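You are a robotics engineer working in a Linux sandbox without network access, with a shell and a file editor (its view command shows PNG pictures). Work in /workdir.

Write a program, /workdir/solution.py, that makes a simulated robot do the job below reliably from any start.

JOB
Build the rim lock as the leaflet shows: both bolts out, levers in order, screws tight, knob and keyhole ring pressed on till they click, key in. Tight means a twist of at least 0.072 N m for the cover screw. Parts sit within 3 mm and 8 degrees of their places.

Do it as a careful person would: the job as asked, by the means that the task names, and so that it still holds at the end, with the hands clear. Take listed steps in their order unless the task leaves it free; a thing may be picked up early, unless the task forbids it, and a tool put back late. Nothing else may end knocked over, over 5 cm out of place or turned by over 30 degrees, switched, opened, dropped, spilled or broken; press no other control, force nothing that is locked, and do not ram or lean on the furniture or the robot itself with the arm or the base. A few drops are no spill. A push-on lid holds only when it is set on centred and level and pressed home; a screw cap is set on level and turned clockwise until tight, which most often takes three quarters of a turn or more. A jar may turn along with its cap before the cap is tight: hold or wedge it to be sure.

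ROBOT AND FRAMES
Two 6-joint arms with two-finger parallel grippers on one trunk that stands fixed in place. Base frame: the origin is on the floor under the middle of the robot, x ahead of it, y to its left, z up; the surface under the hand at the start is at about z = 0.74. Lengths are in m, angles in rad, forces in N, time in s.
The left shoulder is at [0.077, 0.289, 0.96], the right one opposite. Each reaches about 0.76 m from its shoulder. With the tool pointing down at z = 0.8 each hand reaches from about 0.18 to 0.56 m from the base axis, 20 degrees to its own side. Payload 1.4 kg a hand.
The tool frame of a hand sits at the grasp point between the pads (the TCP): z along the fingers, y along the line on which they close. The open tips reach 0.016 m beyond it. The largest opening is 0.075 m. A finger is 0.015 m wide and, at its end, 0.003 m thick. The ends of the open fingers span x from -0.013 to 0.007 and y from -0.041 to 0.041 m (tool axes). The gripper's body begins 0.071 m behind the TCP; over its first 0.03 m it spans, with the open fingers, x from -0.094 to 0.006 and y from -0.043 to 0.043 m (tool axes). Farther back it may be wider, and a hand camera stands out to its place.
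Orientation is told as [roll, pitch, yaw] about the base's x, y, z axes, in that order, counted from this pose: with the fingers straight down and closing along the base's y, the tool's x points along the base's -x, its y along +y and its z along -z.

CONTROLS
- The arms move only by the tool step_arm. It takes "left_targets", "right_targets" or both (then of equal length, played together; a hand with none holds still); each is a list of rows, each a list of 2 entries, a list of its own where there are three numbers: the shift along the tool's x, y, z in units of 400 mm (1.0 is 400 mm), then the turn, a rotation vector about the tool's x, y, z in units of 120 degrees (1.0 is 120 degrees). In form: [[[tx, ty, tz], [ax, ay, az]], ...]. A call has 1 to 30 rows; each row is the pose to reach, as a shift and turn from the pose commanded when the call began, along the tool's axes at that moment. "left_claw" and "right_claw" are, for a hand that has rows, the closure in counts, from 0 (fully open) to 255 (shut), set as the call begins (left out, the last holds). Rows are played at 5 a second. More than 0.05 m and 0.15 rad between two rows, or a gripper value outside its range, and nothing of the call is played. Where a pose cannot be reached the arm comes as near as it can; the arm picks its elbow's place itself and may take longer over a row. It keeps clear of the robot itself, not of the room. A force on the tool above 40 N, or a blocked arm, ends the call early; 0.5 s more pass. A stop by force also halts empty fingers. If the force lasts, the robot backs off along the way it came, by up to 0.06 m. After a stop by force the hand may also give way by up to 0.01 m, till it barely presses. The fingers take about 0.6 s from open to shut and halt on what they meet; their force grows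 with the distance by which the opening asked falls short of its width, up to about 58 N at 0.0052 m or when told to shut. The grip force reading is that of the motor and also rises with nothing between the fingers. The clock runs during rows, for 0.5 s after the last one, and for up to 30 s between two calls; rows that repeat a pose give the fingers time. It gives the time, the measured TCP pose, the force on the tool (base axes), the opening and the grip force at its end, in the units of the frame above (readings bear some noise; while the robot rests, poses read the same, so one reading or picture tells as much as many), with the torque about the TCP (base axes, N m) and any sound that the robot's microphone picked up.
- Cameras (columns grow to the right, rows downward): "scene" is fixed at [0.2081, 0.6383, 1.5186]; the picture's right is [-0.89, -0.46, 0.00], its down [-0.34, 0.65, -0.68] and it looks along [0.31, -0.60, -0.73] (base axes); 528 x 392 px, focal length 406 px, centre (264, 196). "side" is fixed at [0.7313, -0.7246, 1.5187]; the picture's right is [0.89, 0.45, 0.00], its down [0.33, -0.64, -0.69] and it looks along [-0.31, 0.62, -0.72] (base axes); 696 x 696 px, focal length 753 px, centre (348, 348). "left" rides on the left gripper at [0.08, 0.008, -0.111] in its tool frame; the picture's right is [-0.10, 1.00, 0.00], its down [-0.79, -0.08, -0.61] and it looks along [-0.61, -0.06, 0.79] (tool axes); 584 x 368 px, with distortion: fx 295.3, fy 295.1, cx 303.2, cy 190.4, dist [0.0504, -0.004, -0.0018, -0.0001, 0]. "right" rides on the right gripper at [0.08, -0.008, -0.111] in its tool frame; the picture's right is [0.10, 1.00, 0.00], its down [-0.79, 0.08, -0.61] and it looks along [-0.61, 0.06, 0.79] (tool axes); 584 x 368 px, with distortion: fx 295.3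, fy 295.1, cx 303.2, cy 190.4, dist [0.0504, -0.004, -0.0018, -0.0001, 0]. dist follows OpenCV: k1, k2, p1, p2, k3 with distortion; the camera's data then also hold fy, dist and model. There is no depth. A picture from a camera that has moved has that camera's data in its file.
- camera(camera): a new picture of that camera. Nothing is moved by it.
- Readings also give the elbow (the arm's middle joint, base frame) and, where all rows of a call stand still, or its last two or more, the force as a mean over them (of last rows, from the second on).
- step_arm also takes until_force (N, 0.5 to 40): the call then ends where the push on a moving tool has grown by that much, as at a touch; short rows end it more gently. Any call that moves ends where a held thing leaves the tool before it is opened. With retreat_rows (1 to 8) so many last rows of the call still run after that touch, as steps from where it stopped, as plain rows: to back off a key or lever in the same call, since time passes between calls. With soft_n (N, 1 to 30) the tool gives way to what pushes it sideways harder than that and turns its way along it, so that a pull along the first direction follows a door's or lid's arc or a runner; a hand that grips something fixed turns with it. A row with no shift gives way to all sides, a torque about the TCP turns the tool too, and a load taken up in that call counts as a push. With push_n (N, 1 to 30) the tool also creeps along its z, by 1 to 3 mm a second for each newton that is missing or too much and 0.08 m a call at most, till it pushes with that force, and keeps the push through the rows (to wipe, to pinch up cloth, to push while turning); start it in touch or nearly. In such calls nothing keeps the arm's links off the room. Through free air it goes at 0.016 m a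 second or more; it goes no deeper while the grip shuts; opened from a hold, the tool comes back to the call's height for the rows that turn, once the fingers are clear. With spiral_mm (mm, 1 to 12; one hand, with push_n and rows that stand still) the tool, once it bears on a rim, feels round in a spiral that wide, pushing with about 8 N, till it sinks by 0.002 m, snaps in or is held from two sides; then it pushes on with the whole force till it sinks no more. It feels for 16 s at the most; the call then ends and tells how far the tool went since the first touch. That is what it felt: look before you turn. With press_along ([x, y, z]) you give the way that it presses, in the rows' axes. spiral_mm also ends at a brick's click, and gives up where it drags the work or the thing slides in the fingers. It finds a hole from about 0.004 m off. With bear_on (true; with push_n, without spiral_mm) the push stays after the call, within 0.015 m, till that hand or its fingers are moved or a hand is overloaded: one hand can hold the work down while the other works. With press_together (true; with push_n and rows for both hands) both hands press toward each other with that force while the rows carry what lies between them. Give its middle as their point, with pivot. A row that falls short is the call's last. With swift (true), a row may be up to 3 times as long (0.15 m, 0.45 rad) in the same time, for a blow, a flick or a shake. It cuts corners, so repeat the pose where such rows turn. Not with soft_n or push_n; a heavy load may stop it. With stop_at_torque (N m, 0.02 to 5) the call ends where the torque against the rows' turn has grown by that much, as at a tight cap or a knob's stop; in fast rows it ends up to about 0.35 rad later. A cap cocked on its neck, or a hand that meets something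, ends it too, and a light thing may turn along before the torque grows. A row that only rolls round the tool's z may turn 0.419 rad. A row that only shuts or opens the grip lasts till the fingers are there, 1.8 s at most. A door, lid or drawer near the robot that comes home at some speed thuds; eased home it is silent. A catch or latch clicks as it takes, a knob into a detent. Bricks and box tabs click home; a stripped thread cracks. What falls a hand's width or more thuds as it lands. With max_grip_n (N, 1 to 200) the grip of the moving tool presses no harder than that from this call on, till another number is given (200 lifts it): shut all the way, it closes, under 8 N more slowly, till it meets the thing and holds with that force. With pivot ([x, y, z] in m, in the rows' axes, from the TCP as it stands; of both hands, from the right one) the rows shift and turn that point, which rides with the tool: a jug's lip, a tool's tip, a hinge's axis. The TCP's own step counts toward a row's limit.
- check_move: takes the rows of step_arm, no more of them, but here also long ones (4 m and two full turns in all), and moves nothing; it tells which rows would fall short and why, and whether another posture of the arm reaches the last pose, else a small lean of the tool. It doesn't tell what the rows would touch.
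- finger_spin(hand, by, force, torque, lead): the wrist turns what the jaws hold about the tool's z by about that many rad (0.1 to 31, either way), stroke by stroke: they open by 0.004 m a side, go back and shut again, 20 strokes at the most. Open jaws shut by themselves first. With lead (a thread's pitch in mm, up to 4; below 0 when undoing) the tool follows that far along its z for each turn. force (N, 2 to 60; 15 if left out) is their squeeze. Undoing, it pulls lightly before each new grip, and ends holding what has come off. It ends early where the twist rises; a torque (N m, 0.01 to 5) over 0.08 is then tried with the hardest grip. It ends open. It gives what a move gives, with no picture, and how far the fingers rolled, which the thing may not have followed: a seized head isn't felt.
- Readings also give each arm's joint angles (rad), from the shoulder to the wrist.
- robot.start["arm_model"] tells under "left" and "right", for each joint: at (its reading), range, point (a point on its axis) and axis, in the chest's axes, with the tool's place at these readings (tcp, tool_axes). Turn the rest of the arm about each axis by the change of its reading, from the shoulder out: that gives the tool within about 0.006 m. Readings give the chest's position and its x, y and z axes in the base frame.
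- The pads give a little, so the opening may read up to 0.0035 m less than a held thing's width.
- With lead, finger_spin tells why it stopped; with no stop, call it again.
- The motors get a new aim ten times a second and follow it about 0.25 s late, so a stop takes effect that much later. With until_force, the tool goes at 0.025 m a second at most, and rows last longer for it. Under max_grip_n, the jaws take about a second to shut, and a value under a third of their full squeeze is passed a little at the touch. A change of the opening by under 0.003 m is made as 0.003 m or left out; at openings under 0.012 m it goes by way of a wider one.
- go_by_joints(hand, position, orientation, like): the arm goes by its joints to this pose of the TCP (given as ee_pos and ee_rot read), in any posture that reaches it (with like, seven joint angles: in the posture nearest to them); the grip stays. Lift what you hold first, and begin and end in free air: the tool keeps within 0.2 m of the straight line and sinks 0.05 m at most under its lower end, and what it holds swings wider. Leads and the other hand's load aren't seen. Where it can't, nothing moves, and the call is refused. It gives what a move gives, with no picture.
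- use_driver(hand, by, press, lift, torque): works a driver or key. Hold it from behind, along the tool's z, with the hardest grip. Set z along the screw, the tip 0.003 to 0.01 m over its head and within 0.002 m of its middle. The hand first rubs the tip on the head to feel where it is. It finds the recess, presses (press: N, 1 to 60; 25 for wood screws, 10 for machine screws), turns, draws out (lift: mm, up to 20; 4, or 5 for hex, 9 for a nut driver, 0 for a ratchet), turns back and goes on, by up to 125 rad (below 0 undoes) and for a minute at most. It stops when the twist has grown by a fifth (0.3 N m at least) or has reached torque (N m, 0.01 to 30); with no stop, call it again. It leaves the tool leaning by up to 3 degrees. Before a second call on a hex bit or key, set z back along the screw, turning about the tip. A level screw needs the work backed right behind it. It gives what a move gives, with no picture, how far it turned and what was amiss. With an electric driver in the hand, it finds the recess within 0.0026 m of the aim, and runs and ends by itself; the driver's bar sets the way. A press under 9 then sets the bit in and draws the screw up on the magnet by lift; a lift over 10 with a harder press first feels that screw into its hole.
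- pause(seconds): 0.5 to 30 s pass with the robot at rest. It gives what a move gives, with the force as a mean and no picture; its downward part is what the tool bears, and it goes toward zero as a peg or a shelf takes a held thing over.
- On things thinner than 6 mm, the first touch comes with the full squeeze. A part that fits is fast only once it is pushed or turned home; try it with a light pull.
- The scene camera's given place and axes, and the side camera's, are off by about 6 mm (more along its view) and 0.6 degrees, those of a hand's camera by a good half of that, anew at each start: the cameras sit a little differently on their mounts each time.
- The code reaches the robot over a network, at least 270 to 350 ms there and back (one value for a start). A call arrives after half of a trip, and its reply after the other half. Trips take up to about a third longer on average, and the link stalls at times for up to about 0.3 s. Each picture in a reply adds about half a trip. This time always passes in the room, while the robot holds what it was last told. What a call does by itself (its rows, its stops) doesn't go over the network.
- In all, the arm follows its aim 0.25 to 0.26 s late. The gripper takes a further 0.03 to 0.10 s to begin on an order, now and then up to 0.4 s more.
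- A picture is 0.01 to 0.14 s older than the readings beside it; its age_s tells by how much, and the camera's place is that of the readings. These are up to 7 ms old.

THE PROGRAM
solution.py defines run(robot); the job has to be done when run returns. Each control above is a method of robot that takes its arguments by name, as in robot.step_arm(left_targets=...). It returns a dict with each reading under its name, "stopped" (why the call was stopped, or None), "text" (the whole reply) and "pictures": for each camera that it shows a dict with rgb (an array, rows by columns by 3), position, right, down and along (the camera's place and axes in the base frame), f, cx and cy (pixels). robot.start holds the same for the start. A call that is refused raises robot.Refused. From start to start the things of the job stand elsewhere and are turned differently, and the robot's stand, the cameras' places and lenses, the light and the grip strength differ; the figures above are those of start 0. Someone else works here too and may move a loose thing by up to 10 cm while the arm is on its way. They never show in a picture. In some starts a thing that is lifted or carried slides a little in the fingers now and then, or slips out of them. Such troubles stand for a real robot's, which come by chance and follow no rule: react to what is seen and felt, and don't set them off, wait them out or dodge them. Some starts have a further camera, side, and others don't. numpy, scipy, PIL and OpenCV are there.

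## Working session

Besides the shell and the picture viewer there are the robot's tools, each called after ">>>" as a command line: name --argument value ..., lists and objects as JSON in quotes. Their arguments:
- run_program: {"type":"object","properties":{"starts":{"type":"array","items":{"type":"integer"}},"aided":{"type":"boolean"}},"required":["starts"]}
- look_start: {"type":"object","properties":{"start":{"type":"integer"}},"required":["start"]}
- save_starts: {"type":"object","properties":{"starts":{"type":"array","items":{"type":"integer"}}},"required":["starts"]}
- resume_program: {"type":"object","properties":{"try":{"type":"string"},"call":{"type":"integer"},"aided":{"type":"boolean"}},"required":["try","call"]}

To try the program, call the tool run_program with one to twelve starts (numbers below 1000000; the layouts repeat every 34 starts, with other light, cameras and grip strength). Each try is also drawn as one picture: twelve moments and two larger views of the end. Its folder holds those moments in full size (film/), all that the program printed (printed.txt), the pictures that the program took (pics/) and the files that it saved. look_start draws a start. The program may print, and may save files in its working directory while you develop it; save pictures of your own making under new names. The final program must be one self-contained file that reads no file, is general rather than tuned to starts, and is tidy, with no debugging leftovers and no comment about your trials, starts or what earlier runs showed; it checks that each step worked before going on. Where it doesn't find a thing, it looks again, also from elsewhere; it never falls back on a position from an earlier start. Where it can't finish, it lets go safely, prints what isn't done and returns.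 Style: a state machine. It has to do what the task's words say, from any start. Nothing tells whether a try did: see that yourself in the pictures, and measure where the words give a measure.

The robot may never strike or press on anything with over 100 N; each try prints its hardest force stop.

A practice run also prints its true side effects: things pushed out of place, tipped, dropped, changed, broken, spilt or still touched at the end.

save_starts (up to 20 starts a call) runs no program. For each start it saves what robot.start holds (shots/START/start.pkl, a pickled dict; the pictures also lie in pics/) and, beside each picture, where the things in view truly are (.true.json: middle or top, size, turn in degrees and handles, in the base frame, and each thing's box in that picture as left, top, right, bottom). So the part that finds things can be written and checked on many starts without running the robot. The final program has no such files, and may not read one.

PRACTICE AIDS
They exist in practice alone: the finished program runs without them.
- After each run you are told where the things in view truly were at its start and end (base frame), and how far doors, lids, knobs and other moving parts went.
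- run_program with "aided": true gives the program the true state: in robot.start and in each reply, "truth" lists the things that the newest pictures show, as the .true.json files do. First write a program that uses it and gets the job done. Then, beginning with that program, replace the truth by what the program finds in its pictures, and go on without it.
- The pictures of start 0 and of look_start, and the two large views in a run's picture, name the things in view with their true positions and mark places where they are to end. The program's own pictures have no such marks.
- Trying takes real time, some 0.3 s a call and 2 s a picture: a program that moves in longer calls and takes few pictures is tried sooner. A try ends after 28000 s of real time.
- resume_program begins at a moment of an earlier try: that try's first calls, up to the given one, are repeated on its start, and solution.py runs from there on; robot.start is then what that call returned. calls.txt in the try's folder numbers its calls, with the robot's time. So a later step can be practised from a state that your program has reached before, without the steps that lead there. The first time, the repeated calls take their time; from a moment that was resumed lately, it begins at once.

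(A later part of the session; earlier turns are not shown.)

```bash
cd /workdir && cat src/g_parts.py src/j_plan.py
```

```text
# ---------------------------------------------------------------- the parts and how to hold them

PAD = np.array([(x, 0, z) for z in np.arange(16, -12, -0.25) for x in np.arange(-27, 5.6, 0.25)
                if x >= -5.2 - (16 - z) * 0.8])
TILTS = steps(60, 7.5)
ASIDE = np.arange(-45, 1, 7.5)    # at these tilts the camera sees a rod in the fingers from its side
SPINS = [flat(0, 0, 0, yaw) for yaw in range(0, 360, 15)]


@dataclass
class Grip:
    tool: np.ndarray    # the tool's pose in the part's frame
    width: float
    slack: float        # how much wider than that the fingers come to it
    cost: float
    final: bool         # the part can be put home in this grip


def pinches(point, across, width, beyond, cost=0.0, final=True, down=-Z, tilts=TILTS, leans=(0,), slack=8.0):
    """Grips that close along `across` on a point, with the fingertips that far beyond it."""
    grips = []
    for tilt in tilts:
        r = turn(Y, tilt)
        depths = PAD @ r[2]
        spot = PAD[np.abs(depths - depths.max() + beyond) < 0.2].mean(0)
        for y, lean in itertools.product((across, -across), leans):
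            axes = np.c_[np.cross(y, down), y, down] @ turn(X, lean)
            grips.append(Grip(pose(point - axes @ r @ spot, axes @ r), width, slack,
                              cost + (lean / 12) ** 2, final and not lean))
    return grips


def round_about(point, width, beyond, yaws, cost=0.0, tilts=TILTS):
    return [grip for yaw in yaws for grip in pinches(point, turn(Z, yaw) @ X, width, beyond, cost, tilts=tilts)]


def any_way(point, across, width, beyond, cost=1.0, down=-Z, thin=False):
    """Grips from all sides on a line through a part. They only serve to carry it.

    A leaning hand has to go deeper for both fingers to meet the edges of a thin part.
    """
    return [grip for quarter in range(4) for lean in np.array([-1, 0, 1]) * (12 if thin else 15)
            for grip in pinches(point, across, width, beyond + thin * abs(lean) * width / 115, cost, False,
                                turn(across, 90 * quarter) @ down, steps(45, 15), [lean])]


def askew(point, width, beyond, down):
    """Grips on a lying rod that bring it round as the fingers close."""
    return [grip for skew in (-40, -20, 20, 40)
            for grip in pinches(point, turn(down, skew) @ X, width, beyond, 1.5 + (skew / 25) ** 2, False, down,
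                                steps(45, 15), (-15, 0, 15), 10 + abs(skew) / 4)]


def lying(shape, rotation=np.eye(3), height=0.0):
    """The pose in which a shape, so turned, rests with its middle over the origin."""
    corners = np.vstack(shape.corners) @ rotation.T
    low, high = corners.min(0), corners.max(0)
    return pose((*-(low + high)[:2] / 2, height - low[2]), rotation)


@dataclass(eq=False)
class Thing:
    """Something on the bench, and how to know it in a picture."""
    name: str
    shape: Shape
    colour: str
    rests: list = None          # poses in which it may lie, the likeliest first
    mark: Shape = None          # the piece of it that has the colour, if not all
    ground: str = "table"       # what is seen round that piece; None for anything else
    cue: str = "shade"          # what shows its edges best against the table
    rock: float = 0.0           # mm and degrees by which it may lie off its resting pose
    twins: list = None          # turns that leave it as it was
    where: np.ndarray = None
    tumbled: bool = False       # it lies in none of its resting poses

    def __post_init__(self):
        self.rests = self.rests or [lying(self.shape)]
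        self.twins = np.array(self.twins or [pose()])

    @property
    def middle(self):
        return apply(self.where, self.shape.centre)

    @property
    def looseness(self):
        """The spread of its pose, in base axes, about a fair guess of where it lies."""
        return sigmas((5, 5, self.rock or 0.3), (self.rock or 0.2, self.rock or 0.2, 8))

    @property
    def least_score(self):
        """The share of its edges that has to show for it to count as seen."""
        return {"steel": 0.12 + self.shape.radius / 400, "brass": 0.35, "any": 0.45}.get(self.colour, 0.28)

    def nearest_rest(self, where):
        """The resting pose that is nearest to a fitted one."""
        rest, twin = min(itertools.product(self.rests, self.twins), key=lambda pair: np.linalg.norm(
            (pair[0][2] - (where @ pair[1])[2] + (0, 0, 0, TABLE)) * (50, 50, 50, 1)))
        turned = (where @ twin)[:3, :3] @ rest[:3, :3].T
        place = flat(0, 0, TABLE, heading(turned[:2, 0] + turned[1::-1, 1] * (1, -1))) @ rest @ inv(twin)
        return shifted(place, (apply(where, self.shape.centre) - apply(place, self.shape.centre)) * (1, 1, 0))

    def rests_at(self, where, within):
        """Tells whether a pose is within about so many mm of a resting one."""
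        shift, angle = self.apart(where, self.nearest_rest(where))
        return shift < within + self.rock and angle < within * (2 + 40 / self.shape.radius) + self.rock

    def at_rest(self, where):
        return where if self.rock or self.tumbled else self.nearest_rest(where)

    def lay(self, where, within):
        """Takes it to lie at a pose, or in the nearest resting pose if that is within so many mm."""
        self.tumbled = not self.rests_at(where, within)
        self.where = self.at_rest(where)

    def is_round(self, where):
        return len(self.twins) >= len(SPINS) and abs(where[2, 2]) > 0.9

    def apart(self, a, b):
        """By how many mm and degrees two poses of it differ."""
        shift = np.linalg.norm(twist_between(a, b, self.shape.centre)[:3])
        if len(self.twins) >= len(SPINS):
            cosine = a[:3, 2] @ b[:3, 2]
            return shift, np.degrees(np.arccos(min(1.0, abs(cosine) if self.shape in (SPRING, RING) else cosine)))
        return shift, min(angle_between(a @ twin, b) for twin in self.twins)


@dataclass(eq=False)
class Part(Thing):
    """A piece of the lock, and how it goes in."""
    home: np.ndarray = None     # its pose in the case's frame
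    entry: float = 0.0          # how far above its home it begins to be guided
    drop: float = 0.0           # how far above its home the fingers may stop
    enough: float = 2.5         # up to this far above its home it may be let go
    proud: float = 2.2          # up to this far above its home it counts as being in, if not yet fast
    play: float = 1.0           # by what factor it may seem to lie farther off its home than other parts
    weight: float = 0.2
    slides: bool = False        # nothing holds it in its place along its x
    tip: tuple = (0, 0, 0)      # the point of it that has the least room going in
    grips: list = None
    finish: str = None          # "screw" or "press", if it has to be made fast
    failed_grips: list = field(default_factory=list)
    found_at: list = field(default_factory=list)
    last_seen: np.ndarray = field(default_factory=lambda: flat(400, 0, TABLE + 100))
    fast: bool = False
    fitted: bool = False

    def is_in(self, home):
        """Tells whether it has gone into its place, whether or not it has been made fast."""
        x, y, z = twist_between(home, self.where, self.shape.centre)[:3]
        return max(np.hypot(x, y) / 2.4, -z / 2.5, z - self.proud + 1, self.apart(home, self.where)[1] / 6.5) < self.play

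    def shunned(self, tools):
        """An extra cost on the grips that are like one that has failed."""
        return sum(1.5 * np.exp(((tools[:, :3, :3] * t[:3, :3]).sum((1, 2)) - 3) * 4) for t in self.failed_grips)


def fixtures():
    return (Thing("case", CASE, "dark", [pose()], mark=Shape(box(-75, 75, -56, 56, 8, RIM)), ground="warm"),
            Thing("lever rack", RACK, "warm"), Thing("spindle stand", STAND, "warm"),
            Thing("screwdriver", DRIVER, "any", [lying(DRIVER, turn(Y, 92))], ground=None, twins=SPINS))


def works():
    """The parts that go into the case, in the leaflet's order."""
    yield Part("deadbolt", DEADBOLT, "brass", home=pose((*PIVOT, FLOOR)), entry=19, weight=1.45, slides=True, tip=(30, 0, 0),
               grips=pinches((78, 0, 9), Y, 24, 3) + pinches((101, 0, 10), Y, 24, 2, 1)
               + pinches((88.5, 0, 10), X, 36.1, 4, 0.3) + any_way((80, 0, 8), Y, 24, 3)
               + any_way((80, 0, 8), Z, 16, 3, down=Y) + any_way((35, 0, 1.5), Y, 20, 2, 2))
    tail = Shape(Prism(arc(0, 0, 9.5, 98, 262) + [(31, -13.8), (31, 10), (20.3, 12.3)], 0, 3))
    flat_grips = (pinches((42, 0, 1.5), Y, 28, 2.0) + pinches((42, 0, 1.5), Y, 28, 1.3, 0.5)
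                  + pinches((12.4, 0, 1.5), X, 43.8, 1.3, 4, False, slack=4.5)
                  + pinches((60, 0, 1.5), X, 8, 1.3, 9, False, slack=4.5)
                  + any_way((42, 0, 1.5), Y, 28, 2, 2, thin=True) + any_way((55, 0, 1.5), Y, 28, 1.5, 2, thin=True)
                  + any_way((0, 0, 1.5), Y, 19.2, 1.5, 2, thin=True) + any_way((20, 0, 1.5), Z, 3, 0.5, 2, Y))
    for k, colour in enumerate(("red", "yellow", "green", "blue", "white")):
        yield Part(f"{colour} lever", LEVER, colour, [lying(LEVER, height=14), lying(LEVER)], tail, None,
                   home=pose((*PIVOT, 15 + 3 * k)), entry=16 - 3 * k, drop=0.3, enough=min(4, 14.4 - 3 * k), weight=0.4,
                   grips=flat_grips)
    yield Part("latch", LATCH, "brass", home=pose((-55.5, LATCH_LINE, FLOOR)), entry=19, weight=0.85, slides=True, tip=(85, 0, 0),
               grips=pinches((66, 0, 1.8), Y, 10, 1.8, 0.8) + pinches((127.5, 7, 11), X, 34, 2.5, 0.5)
               + any_way((119, 0, 8), Y, 20, 3, 0.5) + any_way((119, 0, 8), Z, 16, 3, down=Y)
               + any_way((85, 0, 1.8), Y, 10, 1.8))
    yield Part("follower", FOLLOWER, "brass", home=flat(*HUB, FLOOR, -90), entry=9, enough=1,
               grips=round_about((0, 0, 15.3), 17.8, 2.7, range(0, 180, 15), 0.4)
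               + round_about((0, 0, 13), 17.8, 4, range(60, 121, 15)) + any_way((0, 0, 9), Y, 17.8, 3)
               + any_way((0, 0, 9), Z, 18, 3, down=Y) + any_way((23, 0, 9.5), Y, 7, 2.5, 2))
    yield Part("spring", SPRING, "steel", [lying(SPRING, turn(Y, 90), 0.4)], cue="tint",
               twins=[spin @ pose(r=turn(X, flip)) for spin in SPINS[::2] for flip in (0, 180)],
               home=pose((40.5, LATCH_LINE, 21.5), turn(Y, 90)), entry=12.5, drop=2, enough=4.5, proud=5.7, play=2.2,
               grips=pinches((0, 0, 0), Y, 12, 2.5, down=X) + pinches((0, 0, 0), Y, 12, 2.5, 0.7, down=X, slack=4.5)
               + any_way((0, 0, 8), Y, 12, 3) + pinches((0, 0, 0), Z, 27, 3.5, 2, False, down=X))


def trim():
    """The cover and what goes onto it, in the leaflet's order."""
    yield Part("cover", COVER, "dark", [lying(COVER, height=8)], rock=12, home=pose((0, 0, RIM)), entry=4.3,
               enough=2, weight=2.9, tip=(-46, 0, 0),
               grips=[grip for off in steps(75, 15) for grip in round_about((*HUB, 9), 23.8, 5, [22 + off], (off / 35) ** 2)])
    level = turn(X, 79.5) @ -Z
    by_head = (pinches((0, 0, 15.9), X, 8.8, 3.5, tilts=[0]) + pinches((0, 0, 15.9), X, 8.8, 4, 1, down=level)
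               + pinches((0, 0, 15.9), X, 8.8, 3.2, 1.2, False, level, leans=steps(20, 10))
               + askew((0, 0, 15.9), 8.8, 3.2, level)
               + pinches((0, 0, 8.9), np.cross(level, X), 17.8, 2.4, 3, False, level, steps(45, 15), (-15, 0, 15)))
    for name, hole in zip(("first", "second"), SCREW_HOLES):
        yield Part(f"{name} screw", SCREW, "steel", [lying(SCREW, turn(X, -79.5))], cue="tint", twins=SPINS,
                   home=pose((*hole, LID - 14)), entry=14, drop=6, enough=9.2, proud=9.5, grips=by_head, finish="screw")
    upright = [grip for tilt in (*ASIDE, 7.5) for cost in [(tilt / 30) ** 2 + (tilt > 0) / 2]
               for grip in pinches((0, 0, 32), X, 8, 7, cost, tilts=[tilt])
               + round_about((0, 0, 43), 7.7, 8, range(15, 90, 15), cost + 2.5, [tilt])]
    yield Part("spindle", SPINDLE, "steel", twins=SPINS[::6], home=flat(*HUB, FLOOR), entry=33.5, drop=11, enough=13.5,
               grips=upright + pinches((0, 0, 49), X, 7.7, 3.5, 4, down=Y) + any_way((0, 0, 20), X, 8, 3.5)
               + any_way((0, 0, 47), X, 7.7, 3.5))
    yield Part("rose", ROSE, "brass", twins=SPINS, home=pose((*HUB, LID)), entry=11.5, enough=4, weight=0.45,
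               grips=pinches((0, 0, 1.2), X, 46, 1.2) + pinches((0, 0, 1.2), X, 46, 3, 1, False, Z)
               + pinches((0, 0, 1.2), X, 46, 3, 2, False, Y))
    yield Part("keyhole ring", RING, "brass", twins=SPINS + [spin @ pose(9 * Z, turn(X, 180)) for spin in SPINS],
               home=pose((*RING_SEAT, LID)), entry=4.2, proud=3.5, finish="press",
               grips=pinches((0, 0, 6.3), X, 32, 3.2) + pinches((0, 0, 4.5), X, 32, 3, 1, False, Y))
    slanting = [grip for slope, width in ((30, 45.2), (45, 41.3), (60, 36.9)) for grip in pinches(
        (0, 0, 32.3), turn(Y, slope) @ X, width, 8, slope / 12, False, turn(Y, slope) @ -Z, steps(75, 7.5))]
    yield Part("knob", KNOB, "white", twins=SPINS, home=pose((*HUB, 45.5)), entry=20.5, enough=15, proud=16, weight=1.4,
               finish="press", grips=pinches((0, 0, 32.3), X, 48.8, 10) + any_way((0, 0, 32.3), X, 48.8, 8)
               + any_way((0, 0, 8), X, 22.4, 4) + slanting)
    level = turn(X, 97) @ -Z
    yield Part("key", KEY, "steel", [lying(KEY, turn(X, -97))], cue="tint", home=pose((*KEYHOLE, FLOOR)), entry=26, enough=9,
               grips=pinches((0, 0, 76), Y, 3.6, 13, tilts=ASIDE) + pinches((0, 0, 73.5), X, 32, 7, 3, tilts=ASIDE)
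               + pinches((0, 0, 76), Y, 3.6, 13, 5) + pinches((0, 0, 73.5), X, 32, 7, 8)
               + pinches((0, 0, 38), X, 6, 4, 0, False, level, leans=steps(30, 10))
               + pinches((0, 0, 26), X, 6, 4, 1, False, level, leans=steps(30, 10))
               + askew((0, 0, 38), 6, 4, level) + any_way((0, 0, 38), X, 6, 3, 1.5) + any_way((0, 0, 38), Y, 6, 3, 1.5))


# ---------------------------------------------------------------- choosing hands and grips

RELEASE = 3.5
HAND = hand_points(0)
SPREAD = hand_points(1) - HAND
SIGHT = np.linspace((80, 0, -111), (5, 0, 16), 10)
MARGIN = np.clip(-HAND[:, 2] - 10, 0, 35) / 5


def moved(tools, by):
    tools = tools.copy()
    tools[..., :3, 3] += by
    return tools


def hand_at(tools, openings):
    return apply_each(tools, HAND + SPREAD * np.asarray(openings)[..., None, None])


def roomiest_opening(tool, width, least, things):
    """The opening, at least so much over a part's width, that leaves the fingers most room from it and from other things."""
    openings = np.minimum(width + np.arange(least, max(17, least + 1), 1.5), WIDEST)
    points = hand_at(tool[None], openings)
    dip = np.maximum(TABLE + 0.5 - points[..., 2].min(1), 0)
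    return openings[np.min([gaps(points, things).min(1), (openings - width) / 2, 9 - 3 * dip], axis=0).argmax()]


def spread_out(tools, costs, count):
    """Indices of up to so many cheap grips that differ in their attitudes."""
    costs, chosen = costs.copy(), []
    while len(chosen) < count and np.isfinite(costs).any():
        chosen.append(costs.argmin())
        likeness = (tools[:, :3, :3] * tools[chosen[-1], :3, :3]).sum((1, 2))
        costs += np.exp((likeness - 3) * 8)
        costs[chosen[-1]] = np.inf
    return np.array(chosen, int)


@dataclass
class Plan:
    """A hand takes a part and puts it home, or sets it down at `stop`, or holds it out there for the other.

    With `drag` it only lays a fingertip on the part and draws it that far.
    """
    cost: float = np.inf
    arm: Arm = None
    grip: Grip = None
    stop: np.ndarray = None
    taker: Arm = None
    taker_grip: Grip = None
    drag: np.ndarray = None


def cheapest(*plans):
    return min(plans, key=lambda plan: plan.cost, default=Plan())


class Planner:
    """Weighs all grips of a part by reach and clearance, for each hand and each way to its home."""
    RELAY, HANDOVER, DRAG = 3.0, 3.5, 11.0
    MEETING = np.array([330.0, 0.0, TABLE + 190])

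    def __init__(self, bench, part):
        self.bench, self.part, self.others = bench, part, bench.others(part)
        grips = [g for g in part.grips if (part.shape.gap(hand_at(g.tool, g.width + g.slack)) - MARGIN).min() > 0.4]
        self.grips = [Grip(twin @ g.tool, g.width, g.slack, g.cost, g.final) for twin in part.twins for g in grips]
        self.tools, self.widths, self.slacks, self.own, final = (np.array([getattr(g, key) for g in self.grips])
                                                                 for key in ("tool", "width", "slack", "cost", "final"))
        self.own += part.shunned(self.tools)
        self.home = {}
        for arm in bench.arms:
            costs = np.full(len(final), np.inf)
            costs[final] = self.home_costs(arm, self.tools[final], self.widths[final])
            self.home[arm] = np.tile(costs.reshape(len(part.twins), -1).min(0), len(part.twins))

    # ---- what a pose of the hand costs

    def reach_costs(self, arm, tools, rise):
        leeway = np.minimum(arm.leeway(tools), arm.leeway(moved(tools, rise)))
        strain = 1 / np.maximum(leeway, 1)
        return np.where(leeway > 2, 4 * strain + 30 * strain ** 2 + 2.5 * (1 + tools[..., 2, 2]), np.inf)

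    def costs(self, arm, tools, widths, slacks, rise, most=400):
        """The cost of each pose of the hand, which comes to it from `rise` away."""
        costs = self.reach_costs(arm, tools, rise)
        ok = np.isfinite(costs) & (platform_gap(apply_each(tools, SIGHT)) > 0).all(1)
        heights = tools[ok, 2, :3] @ HAND.T + tools[ok, 2, :3] @ SPREAD.T * widths[ok, None] + tools[ok, 2, 3:]
        ok[ok] = (heights - MARGIN > TABLE - 0.6).all(1)
        rise = np.broadcast_to(rise, (len(tools), 3))
        for some in np.array_split(np.flatnonzero(ok), ok.sum() // most + 1):
            points = hand_at(tools[some], (widths + slacks)[some])
            spare = (platform_gap(points) - 2 * MARGIN).min(1)
            free = (self.bench.leaflet_gap(points) > MARGIN).all(1) & (spare > 2)
            room = np.min([(gaps(points + share * rise[some, None], self.others) - MARGIN).min(1)
                           for share in (0, 0.2, 0.5)], axis=0)
            cluttered = (self.bench.clutter.gap(points) < MARGIN + 1).mean(1)
            dip = np.maximum(TABLE - points[..., 2].min(1), 0)
            costs[some] += (np.where(free & (room > 0), np.maximum(3 - room, 0) ** 2 / 4, np.inf)
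                            + 4 * np.sqrt(cluttered) + (dip / 1.5) ** 2 + (np.maximum(14 - spare, 0) / 4) ** 2)
        return np.where(ok, costs, np.inf)

    def home_costs(self, arm, tools, widths, lift=0.0):
        home = shifted(self.bench.case.where @ self.part.home, Z * (self.part.drop + lift))
        steepness = unit(apply_each(home @ tools, SIGHT[:1])[:, 0] - apply(home, self.part.tip))[:, 2]
        return (self.costs(arm, home @ tools, widths, RELEASE, Z * (self.part.entry + 15)) + 2 * (1 - steepness)
                + 30 / np.maximum(arm.leeway(home @ tools), 1) ** 2)

    def pick_costs(self, arm, where, among=slice(None)):
        tools = where @ self.tools[among]
        return self.costs(arm, tools, self.widths[among], self.slacks[among], 30 * way_in(tools)) + self.own[among]

    def down_costs(self, arm, places, tools, widths):
        """What it costs to set the part down in some grips, and by how much it falls as the fingers touch first."""
        falls = np.maximum(TABLE - hand_at(places @ tools, widths)[..., 2].min(1), 0)
        return self.costs(arm, moved(places @ tools, falls[:, None] * Z), widths, 8, 35 * Z) + falls / 3, falls

    # ---- the ways home

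    def without_stop(self, picks):
        plans = []
        for arm, costs in picks.items():
            g = np.argmin(costs + self.home[arm])
            plans.append(Plan(costs[g] + self.home[arm][g], arm, self.grips[g]))
        return cheapest(*plans)

    def handovers(self, arm, among):
        """For each of some grips, the best plan that passes the part on to the other hand."""
        taker = next(other for other in self.bench.arms if other is not arm)
        onward = self.home[taker] + self.own
        takes = spread_out(self.tools, onward, 40)
        attitudes = Rotation.random(700, random_state=0).as_matrix()
        stops = np.array([pose(self.MEETING - r @ self.part.shape.centre, r) for r in attitudes])
        give, take = (self.reach_costs(a, t := stops[:, None] @ self.tools[k], -45 * t[..., :3, 2])
                      + 3 * np.maximum(a.sign * t[..., 1, 2] + 0.4, 0) for a, k in ((arm, among), (taker, takes)))
        plans = []
        for column, g in enumerate(among):
            giver = [(shape, self.tools[g] @ where) for shape, where in hand_shapes(self.widths[g] + RELEASE)]
            room = np.min([(gaps(hand_at(self.tools[takes] @ pose(-Z * back), (self.widths + self.slacks)[takes]), giver)
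                            - MARGIN).min(1, initial=99) for back in (0, 15)], axis=0)
            total = give[:, column, None] + take + onward[takes] + np.where(room > 0.5, 3 / np.maximum(room, 0.5), np.inf)
            plans.append(Plan())
            if np.isfinite(total).any():
                stop, t = np.unravel_index(total.argmin(), total.shape)
                plans[-1] = Plan(total.min() + self.HANDOVER, arm, self.grips[g], stops[stop], taker, self.grips[takes[t]])
        return plans

    def with_handover(self, picks):
        plans = []
        for arm, costs in picks.items():
            among = spread_out(self.tools, costs, 25)
            for g, plan in zip(among, self.handovers(arm, among)):
                plan.cost += costs[g]
                plans.append(plan)
        return cheapest(*plans)

    def free_places(self, rest):
        """Poses on the table, in one attitude, with room all round."""
        rng, clutter = np.random.default_rng(len(self.part.failed_grips)), self.bench.clutter
        spots = rng.uniform((250, -400, 0), (520, 400, 360), (2500, 3))
        places = np.array([flat(x, y, TABLE, yaw) @ rest for x, y, yaw in spots])
        points = apply_each(places, self.part.shape.some(60 + self.part.shape.area // 200))
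        room = np.minimum(gaps(points, self.others), clutter.gap(points)).min(1)
        room[np.minimum(clutter.inward(points) - 35, points[..., 0] - 225).min(1) < 0] = -np.inf
        return places[room > min(11, room.max() - 0.1)][:600]

    def with_relay(self, picks, rest, onward):
        """The best plan that sets the part down, in that attitude, where a hand can take it better."""
        places = self.free_places(rest)
        upright = 3 * (1 + (rest @ self.tools)[:, 2, 2])
        firsts = {arm: spread_out(self.tools, costs + upright, 30) for arm, costs in picks.items()}
        seconds = {arm: spread_out(self.tools, costs + self.own + upright, 40) for arm, costs in onward.items()}
        rough = sum(np.min([(self.reach_costs(arm, places[:, None] @ self.tools[among], 45 * Z) + costs[arm][among])
                            .min(1, initial=np.inf) for arm, among in side.items()], axis=0)
                    for side, costs in ((firsts, picks), (seconds, onward)))
        size = np.ptp(apply(rest, self.part.shape.skin), axis=0)
        best, wobble = Plan(), max(size[2] / size[:2].min() - 3, 0)
        for place in places[np.argsort(rough)[:25]]:
            again = min((self.pick_costs(arm, place, among) + onward[arm][among]).min(initial=np.inf)
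                        for arm, among in seconds.items())
            for arm, among in firsts.items():
                costs, falls = self.down_costs(arm, place, self.tools[among], self.widths[among])
                total = picks[arm][among] + costs + again + self.RELAY + wobble
                if total.min(initial=np.inf) < best.cost:
                    k = total.argmin()
                    best = Plan(total[k], arm, self.grips[among[k]], shifted(place, falls[k] * Z))
        return best

    def drags(self):
        """The shifts along the bench that have room, and what taking the part costs after each."""
        part, clutter = self.part, self.bench.clutter
        points = apply(part.where, part.shape.some(80))
        among = np.flatnonzero((part.where @ self.tools)[:, 2, 2] < -0.5)
        among = among[::len(among) // 700 + 1]
        for by in (turn(Z, yaw) @ X * length for yaw in range(0, 360, 30) for length in (25, 55, 90)):
            swept = points + np.linspace(by / 6, by, 8)[:, None] + Z
            room = np.min([clutter.gap(swept[-1]), clutter.inward(swept[-1]) - 20, swept[-1, :, 0] - 215])
            if min(gaps(swept, self.others).min(), room) > 0:
                cost = min(self.pick_costs(arm, shifted(part.where, by), among).min(initial=np.inf) for arm in self.bench.arms)
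                yield by, min(cost, 20 + (part.middle + by)[0] / 50) + np.linalg.norm(by) / 40

    def with_drag(self):
        """The best plan that draws the part, under a fingertip, to where it can be taken."""
        part, plans = self.part, []
        skin = apply(part.where, part.shape.skin)
        crest = skin[skin[:, 2] > skin[:, 2].max() - 1.5]
        turns = Rotation.random(5000, random_state=len(part.failed_grips)).as_matrix()
        drags = sorted(self.drags(), key=lambda drag: drag[1])[:5]
        for arm, opening in itertools.product(self.bench.arms, (0.0, WIDEST)):
            spot = crest[np.argmin(np.linalg.norm(crest - arm.linkage.base, axis=1)
                                   + 2 * np.linalg.norm(crest - part.middle, axis=1))]
            tips = hand_points(opening)[:20] @ np.swapaxes(turns, 1, 2)
            lowest = np.exp(tips[..., 2:].min(1, keepdims=True) - tips[..., 2:])
            tools = np.array([pose(spot - tip, r) for tip, r in zip((tips * lowest).sum(1) / lowest.sum(1), turns)])
            tools = tools[(turns[:, 2, 2] < -0.3) & (turns[:, 2, 0] < 0.6)]
            widths = np.full(len(tools), opening)
            costs = self.costs(arm, tools, widths, 0, 20 * Z) + opening / 50 + part.shunned(inv(part.where) @ tools)
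            among = np.argsort(costs)[:60]
            for by, onward in drags:
                total = costs[among] + sum(self.costs(arm, moved(tools[among], share * by), widths[among], 0, 20 * Z)
                                           for share in (0.5, 1)) / 4
                tool = inv(part.where) @ tools[among[total.argmin()]]
                plans.append(Plan(total.min() + onward + self.DRAG, arm, Grip(tool, opening, 0, 0, False), drag=by))
        return cheapest(*plans)

    def for_pressing(self):
        """The hand and grip that take the part most nearly upright in its home."""
        home = self.bench.case.where @ self.part.home
        slants = np.degrees(np.arccos(np.clip(-(home @ self.tools)[:, 2, 2], -1, 1)))
        return self.without_stop({arm: self.pick_costs(arm, home) + slants for arm in self.bench.arms})

    def aside(self):
        """The best plan that only sets the part down somewhere else."""
        picks = {arm: self.pick_costs(arm, self.part.where) for arm in self.bench.arms}
        return self.with_relay(picks, lying(self.part.shape), self.home)

    def best(self):
        part = self.part
        picks = {arm: self.pick_costs(arm, part.where) for arm in self.bench.arms}
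        upright = lying(part.shape, part.nearest_rest(part.where)[:3, :3])
        plan = self.without_stop(picks)
        if plan.cost > self.RELAY + 1.5:
            plan = cheapest(plan, self.with_relay(picks, upright, self.home))
        if plan.cost > self.HANDOVER + 3:
            plan = cheapest(plan, self.with_handover(picks))
        if not np.isfinite(plan.cost):
            rest = lying(part.shape, part.where[:3, :3])
            onward = {arm: np.full(len(self.grips), np.inf) for arm in self.bench.arms}
            for arm, costs in onward.items():
                among = spread_out(self.tools, self.own + 10 * (1 + (rest @ self.tools)[:, 2, 2]), 25)
                costs[among] = [p.cost for p in self.handovers(arm, among)]
            plan = self.with_relay(picks, rest, onward)
        return plan if plan.cost < self.DRAG + 4 else cheapest(plan, self.with_drag())

    def face_home(self, hold):
        """Takes the held part as that of its twins which goes home best, and tells whether it can go home at all."""
        in_hands = hold.in_hand @ self.part.twins
        costs = self.home_costs(hold.arm, np.linalg.inv(in_hands), np.full(len(in_hands), hold.grip.width), 2.0)
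        hold.in_hand, hold.seat = in_hands[costs.argmin()], hold.seat @ self.part.twins[costs.argmin()]
        return np.isfinite(costs.min())

    def way_down(self, hold):
        """A place on the table for a part that is in a hand, in its usual attitude if that can be."""
        shape = self.part.shape
        hanging = lying(shape, HAND_DOWN @ hold.in_hand[:3, :3], TABLE)
        for attitude in (self.part.nearest_rest(hanging), hanging, hold.where):
            places = self.free_places(lying(shape, attitude[:3, :3]))
            costs, falls = self.down_costs(hold.arm, places, inv(hold.in_hand), np.full(len(places), hold.arm.opening))
            if np.isfinite(costs).any():
                return shifted(places[costs.argmin()], falls[costs.argmin()] * Z)
        raise Setback(f"there is no place to set the {self.part.name} down")
```

>>> run_program --starts '[1048,1052]'

```text
start 1048: the program ran to its end; ended at 1266 s after 448 calls; force stops 0; side effects: none; picture: runs/053_start1048/film.png
truly, at the start (base frame, m): brass deadbolt middle [0.35, 0.202, 0.749], turned -83.0 degrees; red lock lever middle [0.603, 0.09, 0.755], turned -90.0 degrees; yellow lock lever middle [0.429, 0.09, 0.755], turned -90.0 degrees; green lock lever middle [0.661, 0.09, 0.755], turned -90.0 degrees; blue lock lever middle [0.545, 0.09, 0.755], turned -90.0 degrees; white lock lever middle [0.487, 0.09, 0.755], turned -90.0 degrees; bevelled brass bolt middle [0.445, -0.233, 0.748], turned 3.0 degrees; latch spring middle [0.521, -0.428, 0.746], turned 18.0 degrees; brass follower middle [0.418, -0.319, 0.749], turned 123.0 degrees; black lock cover middle [0.626, -0.314, 0.761], turned -161.0 degrees; square spindle middle [0.548, 0.215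, 0.771], turned -88.0 degrees; brass knob rose middle [0.786, 0.159, 0.744], turned -14.0 degrees; long bit key middle [0.445, 0.171, 0.743], turned -91.0 degrees; cover screw middle [0.644, -0.032, 0.744], turned 97.0 degrees; cover screw middle [0.486, 0.343, 0.744], turned 111.0 degrees; white china knob middle [0.439, 0.265, 0.764], turned 141.0 degrees
truly, at the end (base frame, m): brass deadbolt middle [0.35, 0.202, 0.749], turned -83.0 degrees; red lock lever middle [0.603, 0.09, 0.755], turned -90.0 degrees; yellow lock lever middle [0.429, 0.09, 0.755], turned -90.0 degrees; green lock lever middle [0.661, 0.09, 0.755], turned -90.0 degrees; blue lock lever middle [0.545, 0.09, 0.755], turned -90.0 degrees; white lock lever middle [0.487, 0.09, 0.755], turned -90.0 degrees; bevelled brass bolt middle [0.445, -0.233, 0.748], turned 3.0 degrees; latch spring middle [0.521, -0.428, 0.746], turned 18.0 degrees; brass follower middle [0.418, -0.319, 0.749], turned 123.0 degrees; black lock cover middle [0.626, -0.314, 0.761], turned -161.0 degrees; square spindle middle [0.548, 0.215, 0.771], turned -88.0 degrees; brass knob rose middle [0.786, 0.159, 0.744], turned -14.0 degrees; long bit key middle [0.445, 0.171, 0.743], turned -91.0 degrees; cover screw middle [0.644, -0.032, 0.744], turned 97.0 degrees; cover screw middle [0.486, 0.343, 0.744], turned 111.0 degrees; white china knob middle [0.439, 0.265, 0.764], turned 141.0 degrees
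calls 448 sim 1265 real 1047 fitted 0

start 1052: the program ran to its end; ended at 784 s after 272 calls; force stops 0; side effects: none; picture: runs/053_start1052/film.png
truly, at the start (base frame, m): brass deadbolt middle [0.215, 0.333, 0.749], turned -143.0 degrees; red lock lever middle [0.423, 0.176, 0.755], turned -80.0 degrees; yellow lock lever middle [0.252, 0.144, 0.755], turned -80.0 degrees; green lock lever middle [0.48, 0.186, 0.755], turned -80.0 degrees; blue lock lever middle [0.366, 0.165, 0.755], turned -80.0 degrees; white lock lever middle [0.309, 0.155, 0.755], turned -80.0 degrees; bevelled brass bolt middle [0.252, -0.127, 0.748], turned 84.0 degrees; latch spring middle [0.177, 0.03, 0.746], turned 171.0 degrees; brass follower middle [0.365, -0.217, 0.749], turned -73.0 degrees; black lock cover middle [0.466, -0.262, 0.761], turned -91.0 degrees; square spindle middle [0.46, 0.325, 0.771], turned -90.0 degrees; brass knob rose middle [0.331, 0.505, 0.744], turned 43.0 degrees; long bit key middle [0.498, -0.017, 0.743], turned -36.0 degrees; cover screw middle [0.387, 0.472, 0.744], turned -137.0 degrees; cover screw middle [0.4, 0.303, 0.744], turned -153.0 degrees; white china knob middle [0.547, 0.315, 0.764], turned 92.0 degrees
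truly, at the end (base frame, m): brass deadbolt middle [0.354, 0.031, 0.761], turned -90.0 degrees; red lock lever middle [0.353, 0.01, 0.756], turned -90.0 degrees; yellow lock lever middle [0.252, 0.144, 0.755], turned -80.0 degrees; green lock lever middle [0.48, 0.186, 0.755], turned -80.0 degrees; blue lock lever middle [0.366, 0.165, 0.755], turned -80.0 degrees; white lock lever middle [0.309, 0.155, 0.755], turned -80.0 degrees; bevelled brass bolt middle [0.252, -0.127, 0.748], turned 84.0 degrees; latch spring middle [0.177, 0.03, 0.746], turned 171.0 degrees; brass follower middle [0.365, -0.217, 0.749], turned -73.0 degrees; black lock cover middle [0.466, -0.262, 0.761], turned -91.0 degrees; square spindle middle [0.46, 0.325, 0.771], turned -90.0 degrees; brass knob rose middle [0.331, 0.505, 0.744], turned 43.0 degrees; long bit key middle [0.498, -0.017, 0.743], turned -36.0 degrees; cover screw middle [0.387, 0.472, 0.744], turned -137.0 degrees; cover screw middle [0.4, 0.303, 0.744], turned -153.0 degrees; white china knob middle [0.547, 0.315, 0.764], turned 92.0 degrees
calls 272 sim 783 real 709 fitted 2
```

```bash
cd /workdir && for r in 053_start1048 053_start1052; do echo $r; grep -n "SMOKE\|EXAMINE\|fits\|suspects\|SETBACK\|== \|not surv" runs/$r/log.txt | cut -c1-260; done
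```

```text
053_start1048
1:   0    0.0 == survey None (real 1 s, cpu 2 s, 228 MB)
75: 218  667.0 == next_part None (real 602 s, cpu 195 s, 311 MB)
76: 218  667.0    EXAMINE [544.2 -415.1 747.7]
80: 226  694.0    fits 0.08 0.08 0.14 0.23 0.18 0.19 0.08 0.08 0.08 0.13 0.13 0.13 0.13 0.01 views [223, 226] -> False [('0.24', '[513.8 -436.6 747.4]', [-0.68, -0.71, -0.17])]
83: 233  715.3    suspects [516.0 -436.0] last [544.2 -415.1 747.7]
84: 233  715.3    EXAMINE [516.0 -436.0 752.0]
88: 240  733.0    fits 0.31 0.36 0.27 0.32 0.25 0.33 0.32 0.31 0.31 0.26 0.26 0.26 0.26 0.31 views [223, 226, 229, 233, 237, 240] -> False [('0.27', '[514.8 -437.8 746.6]', [-0.99, -0.0, 0.11])]
89: 240  733.0    EXAMINE [291.7 -538.1 746.0]
92: 247  752.4    fits 0.06 0.05 0.01 0.05 0.02 0.05 0.05 0.06 0.06 0.05 0.05 0.05 0.05 views [223, 226, 229, 233, 237, 240, 244, 247] -> False []
114: 307  891.0    suspects [516.0 -436.0] [348.0 244.0] last [544.2 -415.1 747.7]
115: 307  891.0    EXAMINE [348.0 244.0 752.0]
118: 314  910.0    fits 0.07 0.08 0.07 0.07 0.07 0.12 0.12 0.12 0.12 views [291, 295, 298, 301, 304, 307, 311, 314] -> False []
119: 314  910.0    EXAMINE [422.2 250.7 742.9]
122: 320  923.5    fits 0.05 0.05 0.04 0.10 0.12 0.21 0.05 0.05 0.05 0.13 0.13 0.13 0.13 views [298, 301, 304, 307, 311, 314, 317, 320] -> False []
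144: 387 1079.8    suspects [516.0 -436.0] [592.0 -446.0] [270.0 -452.0] [652.0 -436.0] [274.0 -252.0] [270.0 -534.0] last [544.2 -415.1 747.7]
145: 387 1079.8    EXAMINE [516.0 -436.0 752.0]
150: 395 1106.1    fits 0.28 0.30 0.15 0.26 0.23 0.28 0.28 0.28 0.24 0.24 0.24 0.24 0.28 views [371, 374, 378, 381, 384, 387, 392, 395] -> False [('0.28', '[514.7 -438.5 746.7]', [-0.99, -0.0, 0.15])]
151: 395 1106.1    EXAMINE [544.2 -415.1 747.7]
155: 401 1122.0    fits 0.10 0.19 0.15 0.16 0.07 0.14 0.10 0.10 0.10 0.19 0.19 0.19 0.19 0.01 views [378, 381, 384, 387, 392, 395, 398, 401] -> False [('0.16', '[514.1 -434.6 752.3]', [-0.71, 0.08, 0.7])]
156: 401 1122.0    EXAMINE [592.0 -446.0 752.0]
159: 408 1144.7    fits 0.09 0.17 0.11 0.11 0.09 0.09 0.09 0.09 0.09 0.16 0.16 0.16 0.16 views [384, 387, 392, 395, 398, 401, 404, 408] -> False []
160: 408 1144.7    EXAMINE [273.5 -113.4 742.3]
163: 415 1166.8    fits 0.07 0.07 0.07 0.07 0.07 0.07 0.07 0.07 0.07 0.07 0.07 0.07 0.07 views [392, 395, 398, 401, 404, 408, 412, 415] -> False []
164: 415 1166.8    EXAMINE [270.0 -452.0 752.0]
167: 422 1187.5    fits 0.01 0.05 0.02 0.10 0.01 0.03 0.01 0.01 0.01 0.01 0.01 0.01 0.01 views [398, 401, 404, 408, 412, 415, 419, 422] -> False []
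168: 422 1187.5    EXAMINE [652.0 -436.0 752.0]
171: 429 1211.7    fits 0.15 0.15 0.12 0.09 0.07 0.15 0.15 0.15 0.15 0.12 0.12 0.12 0.12 views [404, 408, 412, 415, 419, 422, 425, 429] -> False []
172: 429 1211.7 SMOKE spring False (np.float64(3.8315472817622123), np.float64(6.882332372016697)) False real 403
173: 429 1211.7    EXAMINE [493.8 337.3 743.4]
178: 436 1233.8    fits 0.20 0.19 0.17 0.24 0.16 0.15 0.16 0.16 0.20 0.19 0.15 0.15 0.19 0.17 0.17 views [433, 436] -> True [('0.44', '[494.2 337.9 744.8]', [-0.9, 0.35, 0.27])]
179: 436 1233.8 SMOKE second screw True (np.float64(0.949064048070428), np.float64(12.169089030478075)) False real 16
182: 442 1248.5    suspects [668.0 66.6] last [694.9 100.1 755.4]
183: 442 1248.5    EXAMINE [668.0 66.6 752.0]
187: 448 1265.0    fits 0.47 0.47 0.47 0.47 0.47 0.39 0.47 0.27 0.25 0.47 0.16 0.12 0.23 0.47 0.47 views [439, 442, 445, 448] -> True [('0.51', '[665.6 79.6 755.6]', [0.01, -0.01, 1.0])]
188: 448 1265.0 SMOKE green lever True (np.float64(0.9287834061273528), np.float64(0.3800140159011939)) False real 25
053_start1052
1:   0    0.0 == survey None (real 1 s, cpu 2 s, 228 MB)
52: 158  472.1 == next_part None (real 448 s, cpu 154 s, 311 MB)
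53: 158  472.1    EXAMINE [209.3 49.7 746.5]
57: 165  490.2    fits 0.15 0.11 0.12 0.14 0.20 0.11 0.16 0.15 0.15 0.06 0.06 0.05 0.05 0.01 views [162, 165] -> False [('0.19', '[186.9 28.8 749.9]', [-0.11, -0.31, -0.95])]
61: 173  523.6    suspects [182.0 31.7] last [209.3 49.7 746.5]
62: 173  523.6    EXAMINE [182.0 31.7 752.0]
66: 180  546.4    fits 0.37 0.37 0.35 0.36 0.40 0.36 0.38 0.38 0.38 0.35 0.35 0.35 0.35 0.01 0.37 views [162, 165, 169, 173, 177, 180] -> True [('0.38', '[178.0 27.6 746.8]', [0.98, 0.17, -0.05])]
67: 180  546.4 SMOKE spring True (np.float64(2.601191490328562), np.float64(5.12391964365297)) False real 55
68: 180  546.4    EXAMINE [397.9 467.1 744.8]
72: 187  570.5    fits 0.32 0.30 0.29 0.30 0.32 0.18 0.18 0.32 0.31 0.16 0.16 0.31 0.31 0.30 views [184, 187] -> True [('0.54', '[397.3 467.4 744.6]', [0.6, -0.8, 0.07])]
73: 187  570.5 SMOKE second screw True (np.float64(1.1014271981825627), np.float64(2.6335334879530405)) False real 18
76: 193  586.1    suspects [488.0 166.8] [462.0 446.8] [234.0 482.8] last [514.1 198.9 755.4]
77: 193  586.1    EXAMINE [488.0 166.8 752.0]
81: 200  605.7    fits 0.72 0.72 0.72 0.69 0.69 0.69 0.69 0.22 0.21 0.72 0.11 0.10 0.21 0.72 0.72 views [190, 193, 197, 200] -> True [('0.76', '[483.9 178.6 755.4]', [0.01, 0.04, 1.0])]
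82: 200  605.7 SMOKE green lever True (np.float64(0.37998536323442145), np.float64(0.08841562332340125)) False real 31
83: 200  605.7 == choose deadbolt (real 552 s, cpu 176 s, 322 MB)
85: 200  605.7 == pick deadbolt (real 552 s, cpu 176 s, 322 MB)
99: 215  640.6 == fit deadbolt (real 576 s, cpu 177 s, 322 MB)
114: 227  670.9 == fasten deadbolt (real 605 s, cpu 178 s, 322 MB)
115: 227  670.9 == check deadbolt (real 605 s, cpu 178 s, 322 MB)
123: 235  693.4 == next_part deadbolt (real 621 s, cpu 179 s, 322 MB)
124: 235  693.4 == choose red lever (real 621 s, cpu 179 s, 322 MB)
126: 235  693.4 == pick red lever (real 621 s, cpu 179 s, 322 MB)
140: 251  729.0 == fit red lever (real 653 s, cpu 180 s, 322 MB)
154: 263  756.7 == fasten red lever (real 692 s, cpu 181 s, 322 MB)
155: 263  756.7 == check red lever (real 692 s, cpu 181 s, 322 MB)
```

```bash
cd /workdir && cat /tmp/t.py; cat tools/snap.py; sed -n 1,98p src/a_head.py; grep -n "def platform_gap" -A8 src/*.py; grep -n "def hand_shapes" -B12 -A25 src/*.py
```

```text
import sys; sys.path.insert(0,'/workdir/tools')
from snap import *
job=load_snap('051_start1052',491); B=job.bench; p=B.named['spring']; W=p.where
def report():
    P=Planner(B,p); out=[]
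    for dx in (-6,-3,0,3):
        for yaw in (-15,0,15,40):
            p.where=nudged(W,np.r_[dx,0,0,0,0,np.radians(yaw)],W[:3,3]); out.append('%.0f'%min(P.pick_costs(a,p.where).min() for a in B.arms))
        out.append('|')
    print(*out); p.where=W
    pl=P.best(); print('plan',pl.cost,pl.arm and pl.arm.side,pl.drag,pl.stop is not None and pl.stop[:3,3].round(), pl.arm and (p.where@pl.grip.tool).round(2))
report()
p.grips=p.grips+pinches((0,0,10.5),Y,12,3,2,False,X,(-35,-30,-25))+pinches((0,0,10.5),Y,12,3,2,False,X,(35,30,25))
report()
from layouts import *
def load_snap(run,call):
    d=pickle.load(open(f'/workdir/runs/{run}/snap/{call}.pkl','rb')); r=R(); r.start=d['start']; job=Job(r); b=job.bench
    for a,v in zip(b.arms,d['arms']): vars(a).update(v)
    for t in b.things: vars(t).update(d["things"].get(t.name,{}))
    if d['clutter'] is True: d['clutter']=__import__('oldclutter').upgrade(pickle.load(open(f'/workdir/runs/{run}/clutter.pkl','rb')))
    if d['clutter']: b.clutter=Clutter.__new__(Clutter); vars(b.clutter).update({'edge':(130,0),**d['clutter']})
    for a in b.arms:
        if b.clutter: a.ground=b
    job.d=d; return job
def why(B,p):
    P=Planner(B,p)
    for arm in B.arms:
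        T=p.where@P.tools; rise=30*way_in(T); ok=np.isfinite(P.own); n0=ok.sum(); l0=arm.leeway(T); l1=arm.leeway(moved(T,rise))
        ok0=ok&(l0>2); ok&=np.isfinite(P.reach_costs(arm,T,rise)); pts=hand_at(T,P.widths+P.slacks)
        ok2=ok&((pts[...,2]-MARGIN).min(1)>TABLE-.5); ok3=ok2&(B.clutter.leaflet_gap(pts)>MARGIN).all(1)&(platform_gap(pts)>25).all(1); c=P.pick_costs(arm,p.where)
        print(' ',p.name,p.middle.round(),arm.side,'own',n0,'reach',ok0.sum(),ok.sum(),'table',ok2.sum(),'leaflet',ok3.sum(),'free',np.isfinite(c).sum(),'home',np.isfinite(P.home[arm]).sum(),'best leeway %.1f'%np.where(np.isfinite(P.own),l0,-9).max())
"""Builds the rim lock with two arms, guided by the hand cameras.

Lengths are in millimetres and poses are 4x4 matrices in the robot's base frame.
"""
import functools
import itertools
import re
import zlib
from dataclasses import dataclass, field

import cv2
import numpy as np
from scipy import ndimage
from scipy.spatial import ConvexHull
from scipy.spatial.transform import Rotation

TABLE, TABLE_COLOUR = 740.0, np.array([0.775, 1.0, 1.015])
X, Y, Z = np.eye(3)
HAND_DOWN = np.diag([-1.0, 1.0, -1.0])


class Setback(Exception):
    """A step did not work out; the state machine may try it again."""


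# ---------------------------------------------------------------- poses

def unit(v):
    return v / (np.linalg.norm(v, axis=-1, keepdims=True) + 1e-12)


def rot(vector):
    return Rotation.from_rotvec(vector).as_matrix()


def turn(axis, degrees):
    return rot(np.asarray(axis) * np.radians(degrees))


def rotvec(matrix):
    return Rotation.from_matrix(matrix).as_rotvec()


def pose(p=(0, 0, 0), r=None):
    t = np.eye(4)
    t[:3, 3] = p
    if r is not None:
        t[:3, :3] = r
    return t


def flat(x, y, z, yaw=0.0):
    return pose((x, y, z), turn(Z, yaw))


def inv(t):
    return pose(-t[:3, :3].T @ t[:3, 3], t[:3, :3].T)


def apply(t, points):
    return np.asarray(points) @ t[:3, :3].T + t[:3, 3]


def apply_each(poses, points):
    return points @ np.swapaxes(poses[..., :3, :3], -1, -2) + poses[..., None, :3, 3]


def shifted(t, by):
    return pose(t[:3, 3] + by, t[:3, :3])


def nudged(t, twist, about):
    """Shifts t by twist[:3] and turns it by twist[3:] round the point `about`."""
    r = rot(twist[3:])
    return pose(about + twist[:3] + r @ (t[:3, 3] - about), r @ t[:3, :3])


def twist_between(a, b, point):
    """The shift of a point of a thing, and its turn, as it goes from pose a to pose b."""
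    return np.r_[apply(b, point) - apply(a, point), rotvec(b[:3, :3] @ a[:3, :3].T)]


def angle_between(a, b):
    return np.degrees(np.linalg.norm(rotvec(a[:3, :3] @ b[:3, :3].T)))


def heading(v):
    return np.degrees(np.arctan2(v[1], v[0]))


def steps(limit, step):
    return np.arange(-int(limit / step), int(limit / step) + 1) * step


def sigmas(shift, degrees):
    return np.r_[np.ones(3) * shift, np.radians(np.ones(3) * degrees)]


src/f_arm.py:25:def platform_gap(points):
src/f_arm.py-26-    """How far points stay from the platform that the arms stand on."""
src/f_arm.py-27-    return np.maximum(points[..., 0] - PLATFORM_FRONT, points[..., 2] - PLATFORM_LEVELS[1])
src/f_arm.py-28-
src/f_arm.py-29-
src/f_arm.py-30-def glide(start, end, stride=30.0, with_start=False):
src/f_arm.py-31-    """Evenly spaced poses on the straight way from start to end."""
src/f_arm.py-32-    shift, swing = end[:3, 3] - start[:3, 3], rotvec(end[:3, :3] @ start[:3, :3].T)
src/f_arm.py-33-    count = int(max(np.linalg.norm(shift) / stride, np.linalg.norm(swing) / 0.1)) + 1
src/d_view.py-99-        gx, gy = (cv2.Scharr(image, cv2.CV_32F, *d) / 32 for d in ((1, 0), (0, 1)))
src/d_view.py-100-        scale = np.hypot(1.5 * np.median(np.abs(gx[:150:2, ::2]), axis=(0, 1)), least).astype(np.float32) * 1.7
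src/d_view.py-101-        gx, gy = gx / scale, gy / scale
src/d_view.py-102-        return np.dstack([np.einsum("ijk,ijk->ij", a, b) for a, b in ((gx, gx), (gx, gy), (gy, gy))])
src/d_view.py-103-
src/d_view.py-104-    def contrast(self, uv, normals, cue, coarse=False):
src/d_view.py-105-        """Strength of the edge that runs across each normal, less that of one along it."""
src/d_view.py-106-        xx, xy, yy = np.moveaxis(sample(self.slopes(cue, coarse), uv), -1, 0)
src/d_view.py-107-        u, v = np.moveaxis(normals.astype(np.float32), -1, 0)
src/d_view.py-108-        across = np.maximum(xx * (u * u) + xy * (2 * u * v) + yy * (v * v), 0)
src/d_view.py-109-        return np.maximum(np.sqrt(across) - np.sqrt(np.maximum(xx + yy - across, 0)), 0)
src/d_view.py-110-
src/d_view.py:111:    def hand_shapes(self):
src/d_view.py-112-        return [(shape, self.camera @ where) for shape, where in self.hand]
src/d_view.py-113-
src/d_view.py-114-    def sees(self, points, things=()):
src/d_view.py-115-        """Tells which points lie in the picture, hidden neither by the robot nor by the things."""
src/d_view.py-116-        seen = self.shows(self.project(points)) & past_platform(points, self.eye)
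src/d_view.py-117-        for shape, where in [*self.hand_shapes(), *things]:
src/d_view.py-118-            back = inv(where)
src/d_view.py-119-            seen[seen] = ~shape.hides(apply(back, points[seen]), apply(back, self.eye))
src/d_view.py-120-        return seen
src/d_view.py-121-
src/d_view.py-122-    def visible_edges(self, shape, where, others=(), most=10000):
src/d_view.py-123-        """Points and tangents, in the shape's frame, of its edges that this picture shows."""
src/d_view.py-124-        rows = shape.edges(apply(inv(where), self.eye))
src/d_view.py-125-        rows = rows[::len(rows) // most + 1]
src/d_view.py-126-        probes = apply(where, rows[:, :3] + 0.5 * rows[:, 6:])
src/d_view.py-127-        rows = rows[self.sees(probes, [(shape, where), *others]) & (probes[:, 2] > TABLE - 3)]
src/d_view.py-128-        return rows[:, :3], rows[:, 3:6]
src/d_view.py-129-
src/d_view.py-130-    def outline(self, points, tangents):
src/d_view.py-131-        """Pixel positions, unit normals and lengths in pixels of edge pieces."""
src/d_view.py-132-        uv = self.project(points)
src/d_view.py-133-        along = self.project(points + tangents) - uv
src/d_view.py-134-        return uv, unit(along[..., ::-1] * (1, -1)), np.linalg.norm(along, axis=-1)
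src/d_view.py-135-
src/d_view.py-136-    def edge_offsets(self, uv, normals, spread, cue):
--
src/f_arm.py-9-    points = []
src/f_arm.py-10-    for z in (16, 14, 11, 8, 4, 0, -5, -11, -18, -26, -37, -50):
src/f_arm.py-11-        back, front, inner, outer = (np.interp(-z, -FINGER[:, 0], column) for column in FINGER.T[1:])
src/f_arm.py-12-        points += [(x, side * (opening / 2 + y), z) for x in np.linspace(back, front, 5 if z > 6 else 7)
src/f_arm.py-13-                   for y in (inner, outer) for side in (1, -1)]
src/f_arm.py-14-    points += itertools.product(np.linspace(-94, 9, 6), np.linspace(-48, 48, 6), [-55])
src/f_arm.py-15-    points += itertools.product((-94, -44, 9), (-48, 48), (-80, -105))
src/f_arm.py-16-    points += itertools.product((-85, -44, -5), (-38, 38), (-140, -200))
src/f_arm.py-17-    points += itertools.product((40, 74, 102), (-20, 20), (-104, -132))
src/f_arm.py-18-    return np.array(points)
src/f_arm.py-19-
src/f_arm.py-20-
src/f_arm.py:21:def hand_shapes(opening):
src/f_arm.py-22-    return [(FINGERS[side], pose((0, side * opening / 2, 0))) for side in (1, -1)] + [(PALM, pose())]
src/f_arm.py-23-
src/f_arm.py-24-
src/f_arm.py-25-def platform_gap(points):
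src/f_arm.py-26-    """How far points stay from the platform that the arms stand on."""
src/f_arm.py-27-    return np.maximum(points[..., 0] - PLATFORM_FRONT, points[..., 2] - PLATFORM_LEVELS[1])
src/f_arm.py-28-
src/f_arm.py-29-
src/f_arm.py-30-def glide(start, end, stride=30.0, with_start=False):
src/f_arm.py-31-    """Evenly spaced poses on the straight way from start to end."""
src/f_arm.py-32-    shift, swing = end[:3, 3] - start[:3, 3], rotvec(end[:3, :3] @ start[:3, :3].T)
src/f_arm.py-33-    count = int(max(np.linalg.norm(shift) / stride, np.linalg.norm(swing) / 0.1)) + 1
src/f_arm.py-34-    return [nudged(start, np.r_[shift, swing] * k / count, start[:3, 3]) for k in range(not with_start, count + 1)]
src/f_arm.py-35-
src/f_arm.py-36-
src/f_arm.py-37-def way_in(tools):
src/f_arm.py-38-    """The direction from which the open hand comes to a thing that lies on the bench."""
src/f_arm.py-39-    return unit(Z - 2 * tools[..., :3, 2])
src/f_arm.py-40-
src/f_arm.py-41-
src/f_arm.py-42-def camera_pose(picture):
src/f_arm.py-43-    axes = np.array([picture["right"], picture["down"], picture["along"]]).T
src/f_arm.py-44-    return pose(np.array(picture["position"]) * 1000, Rotation.from_matrix(axes).as_matrix())
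src/f_arm.py-45-
src/f_arm.py-46-
```

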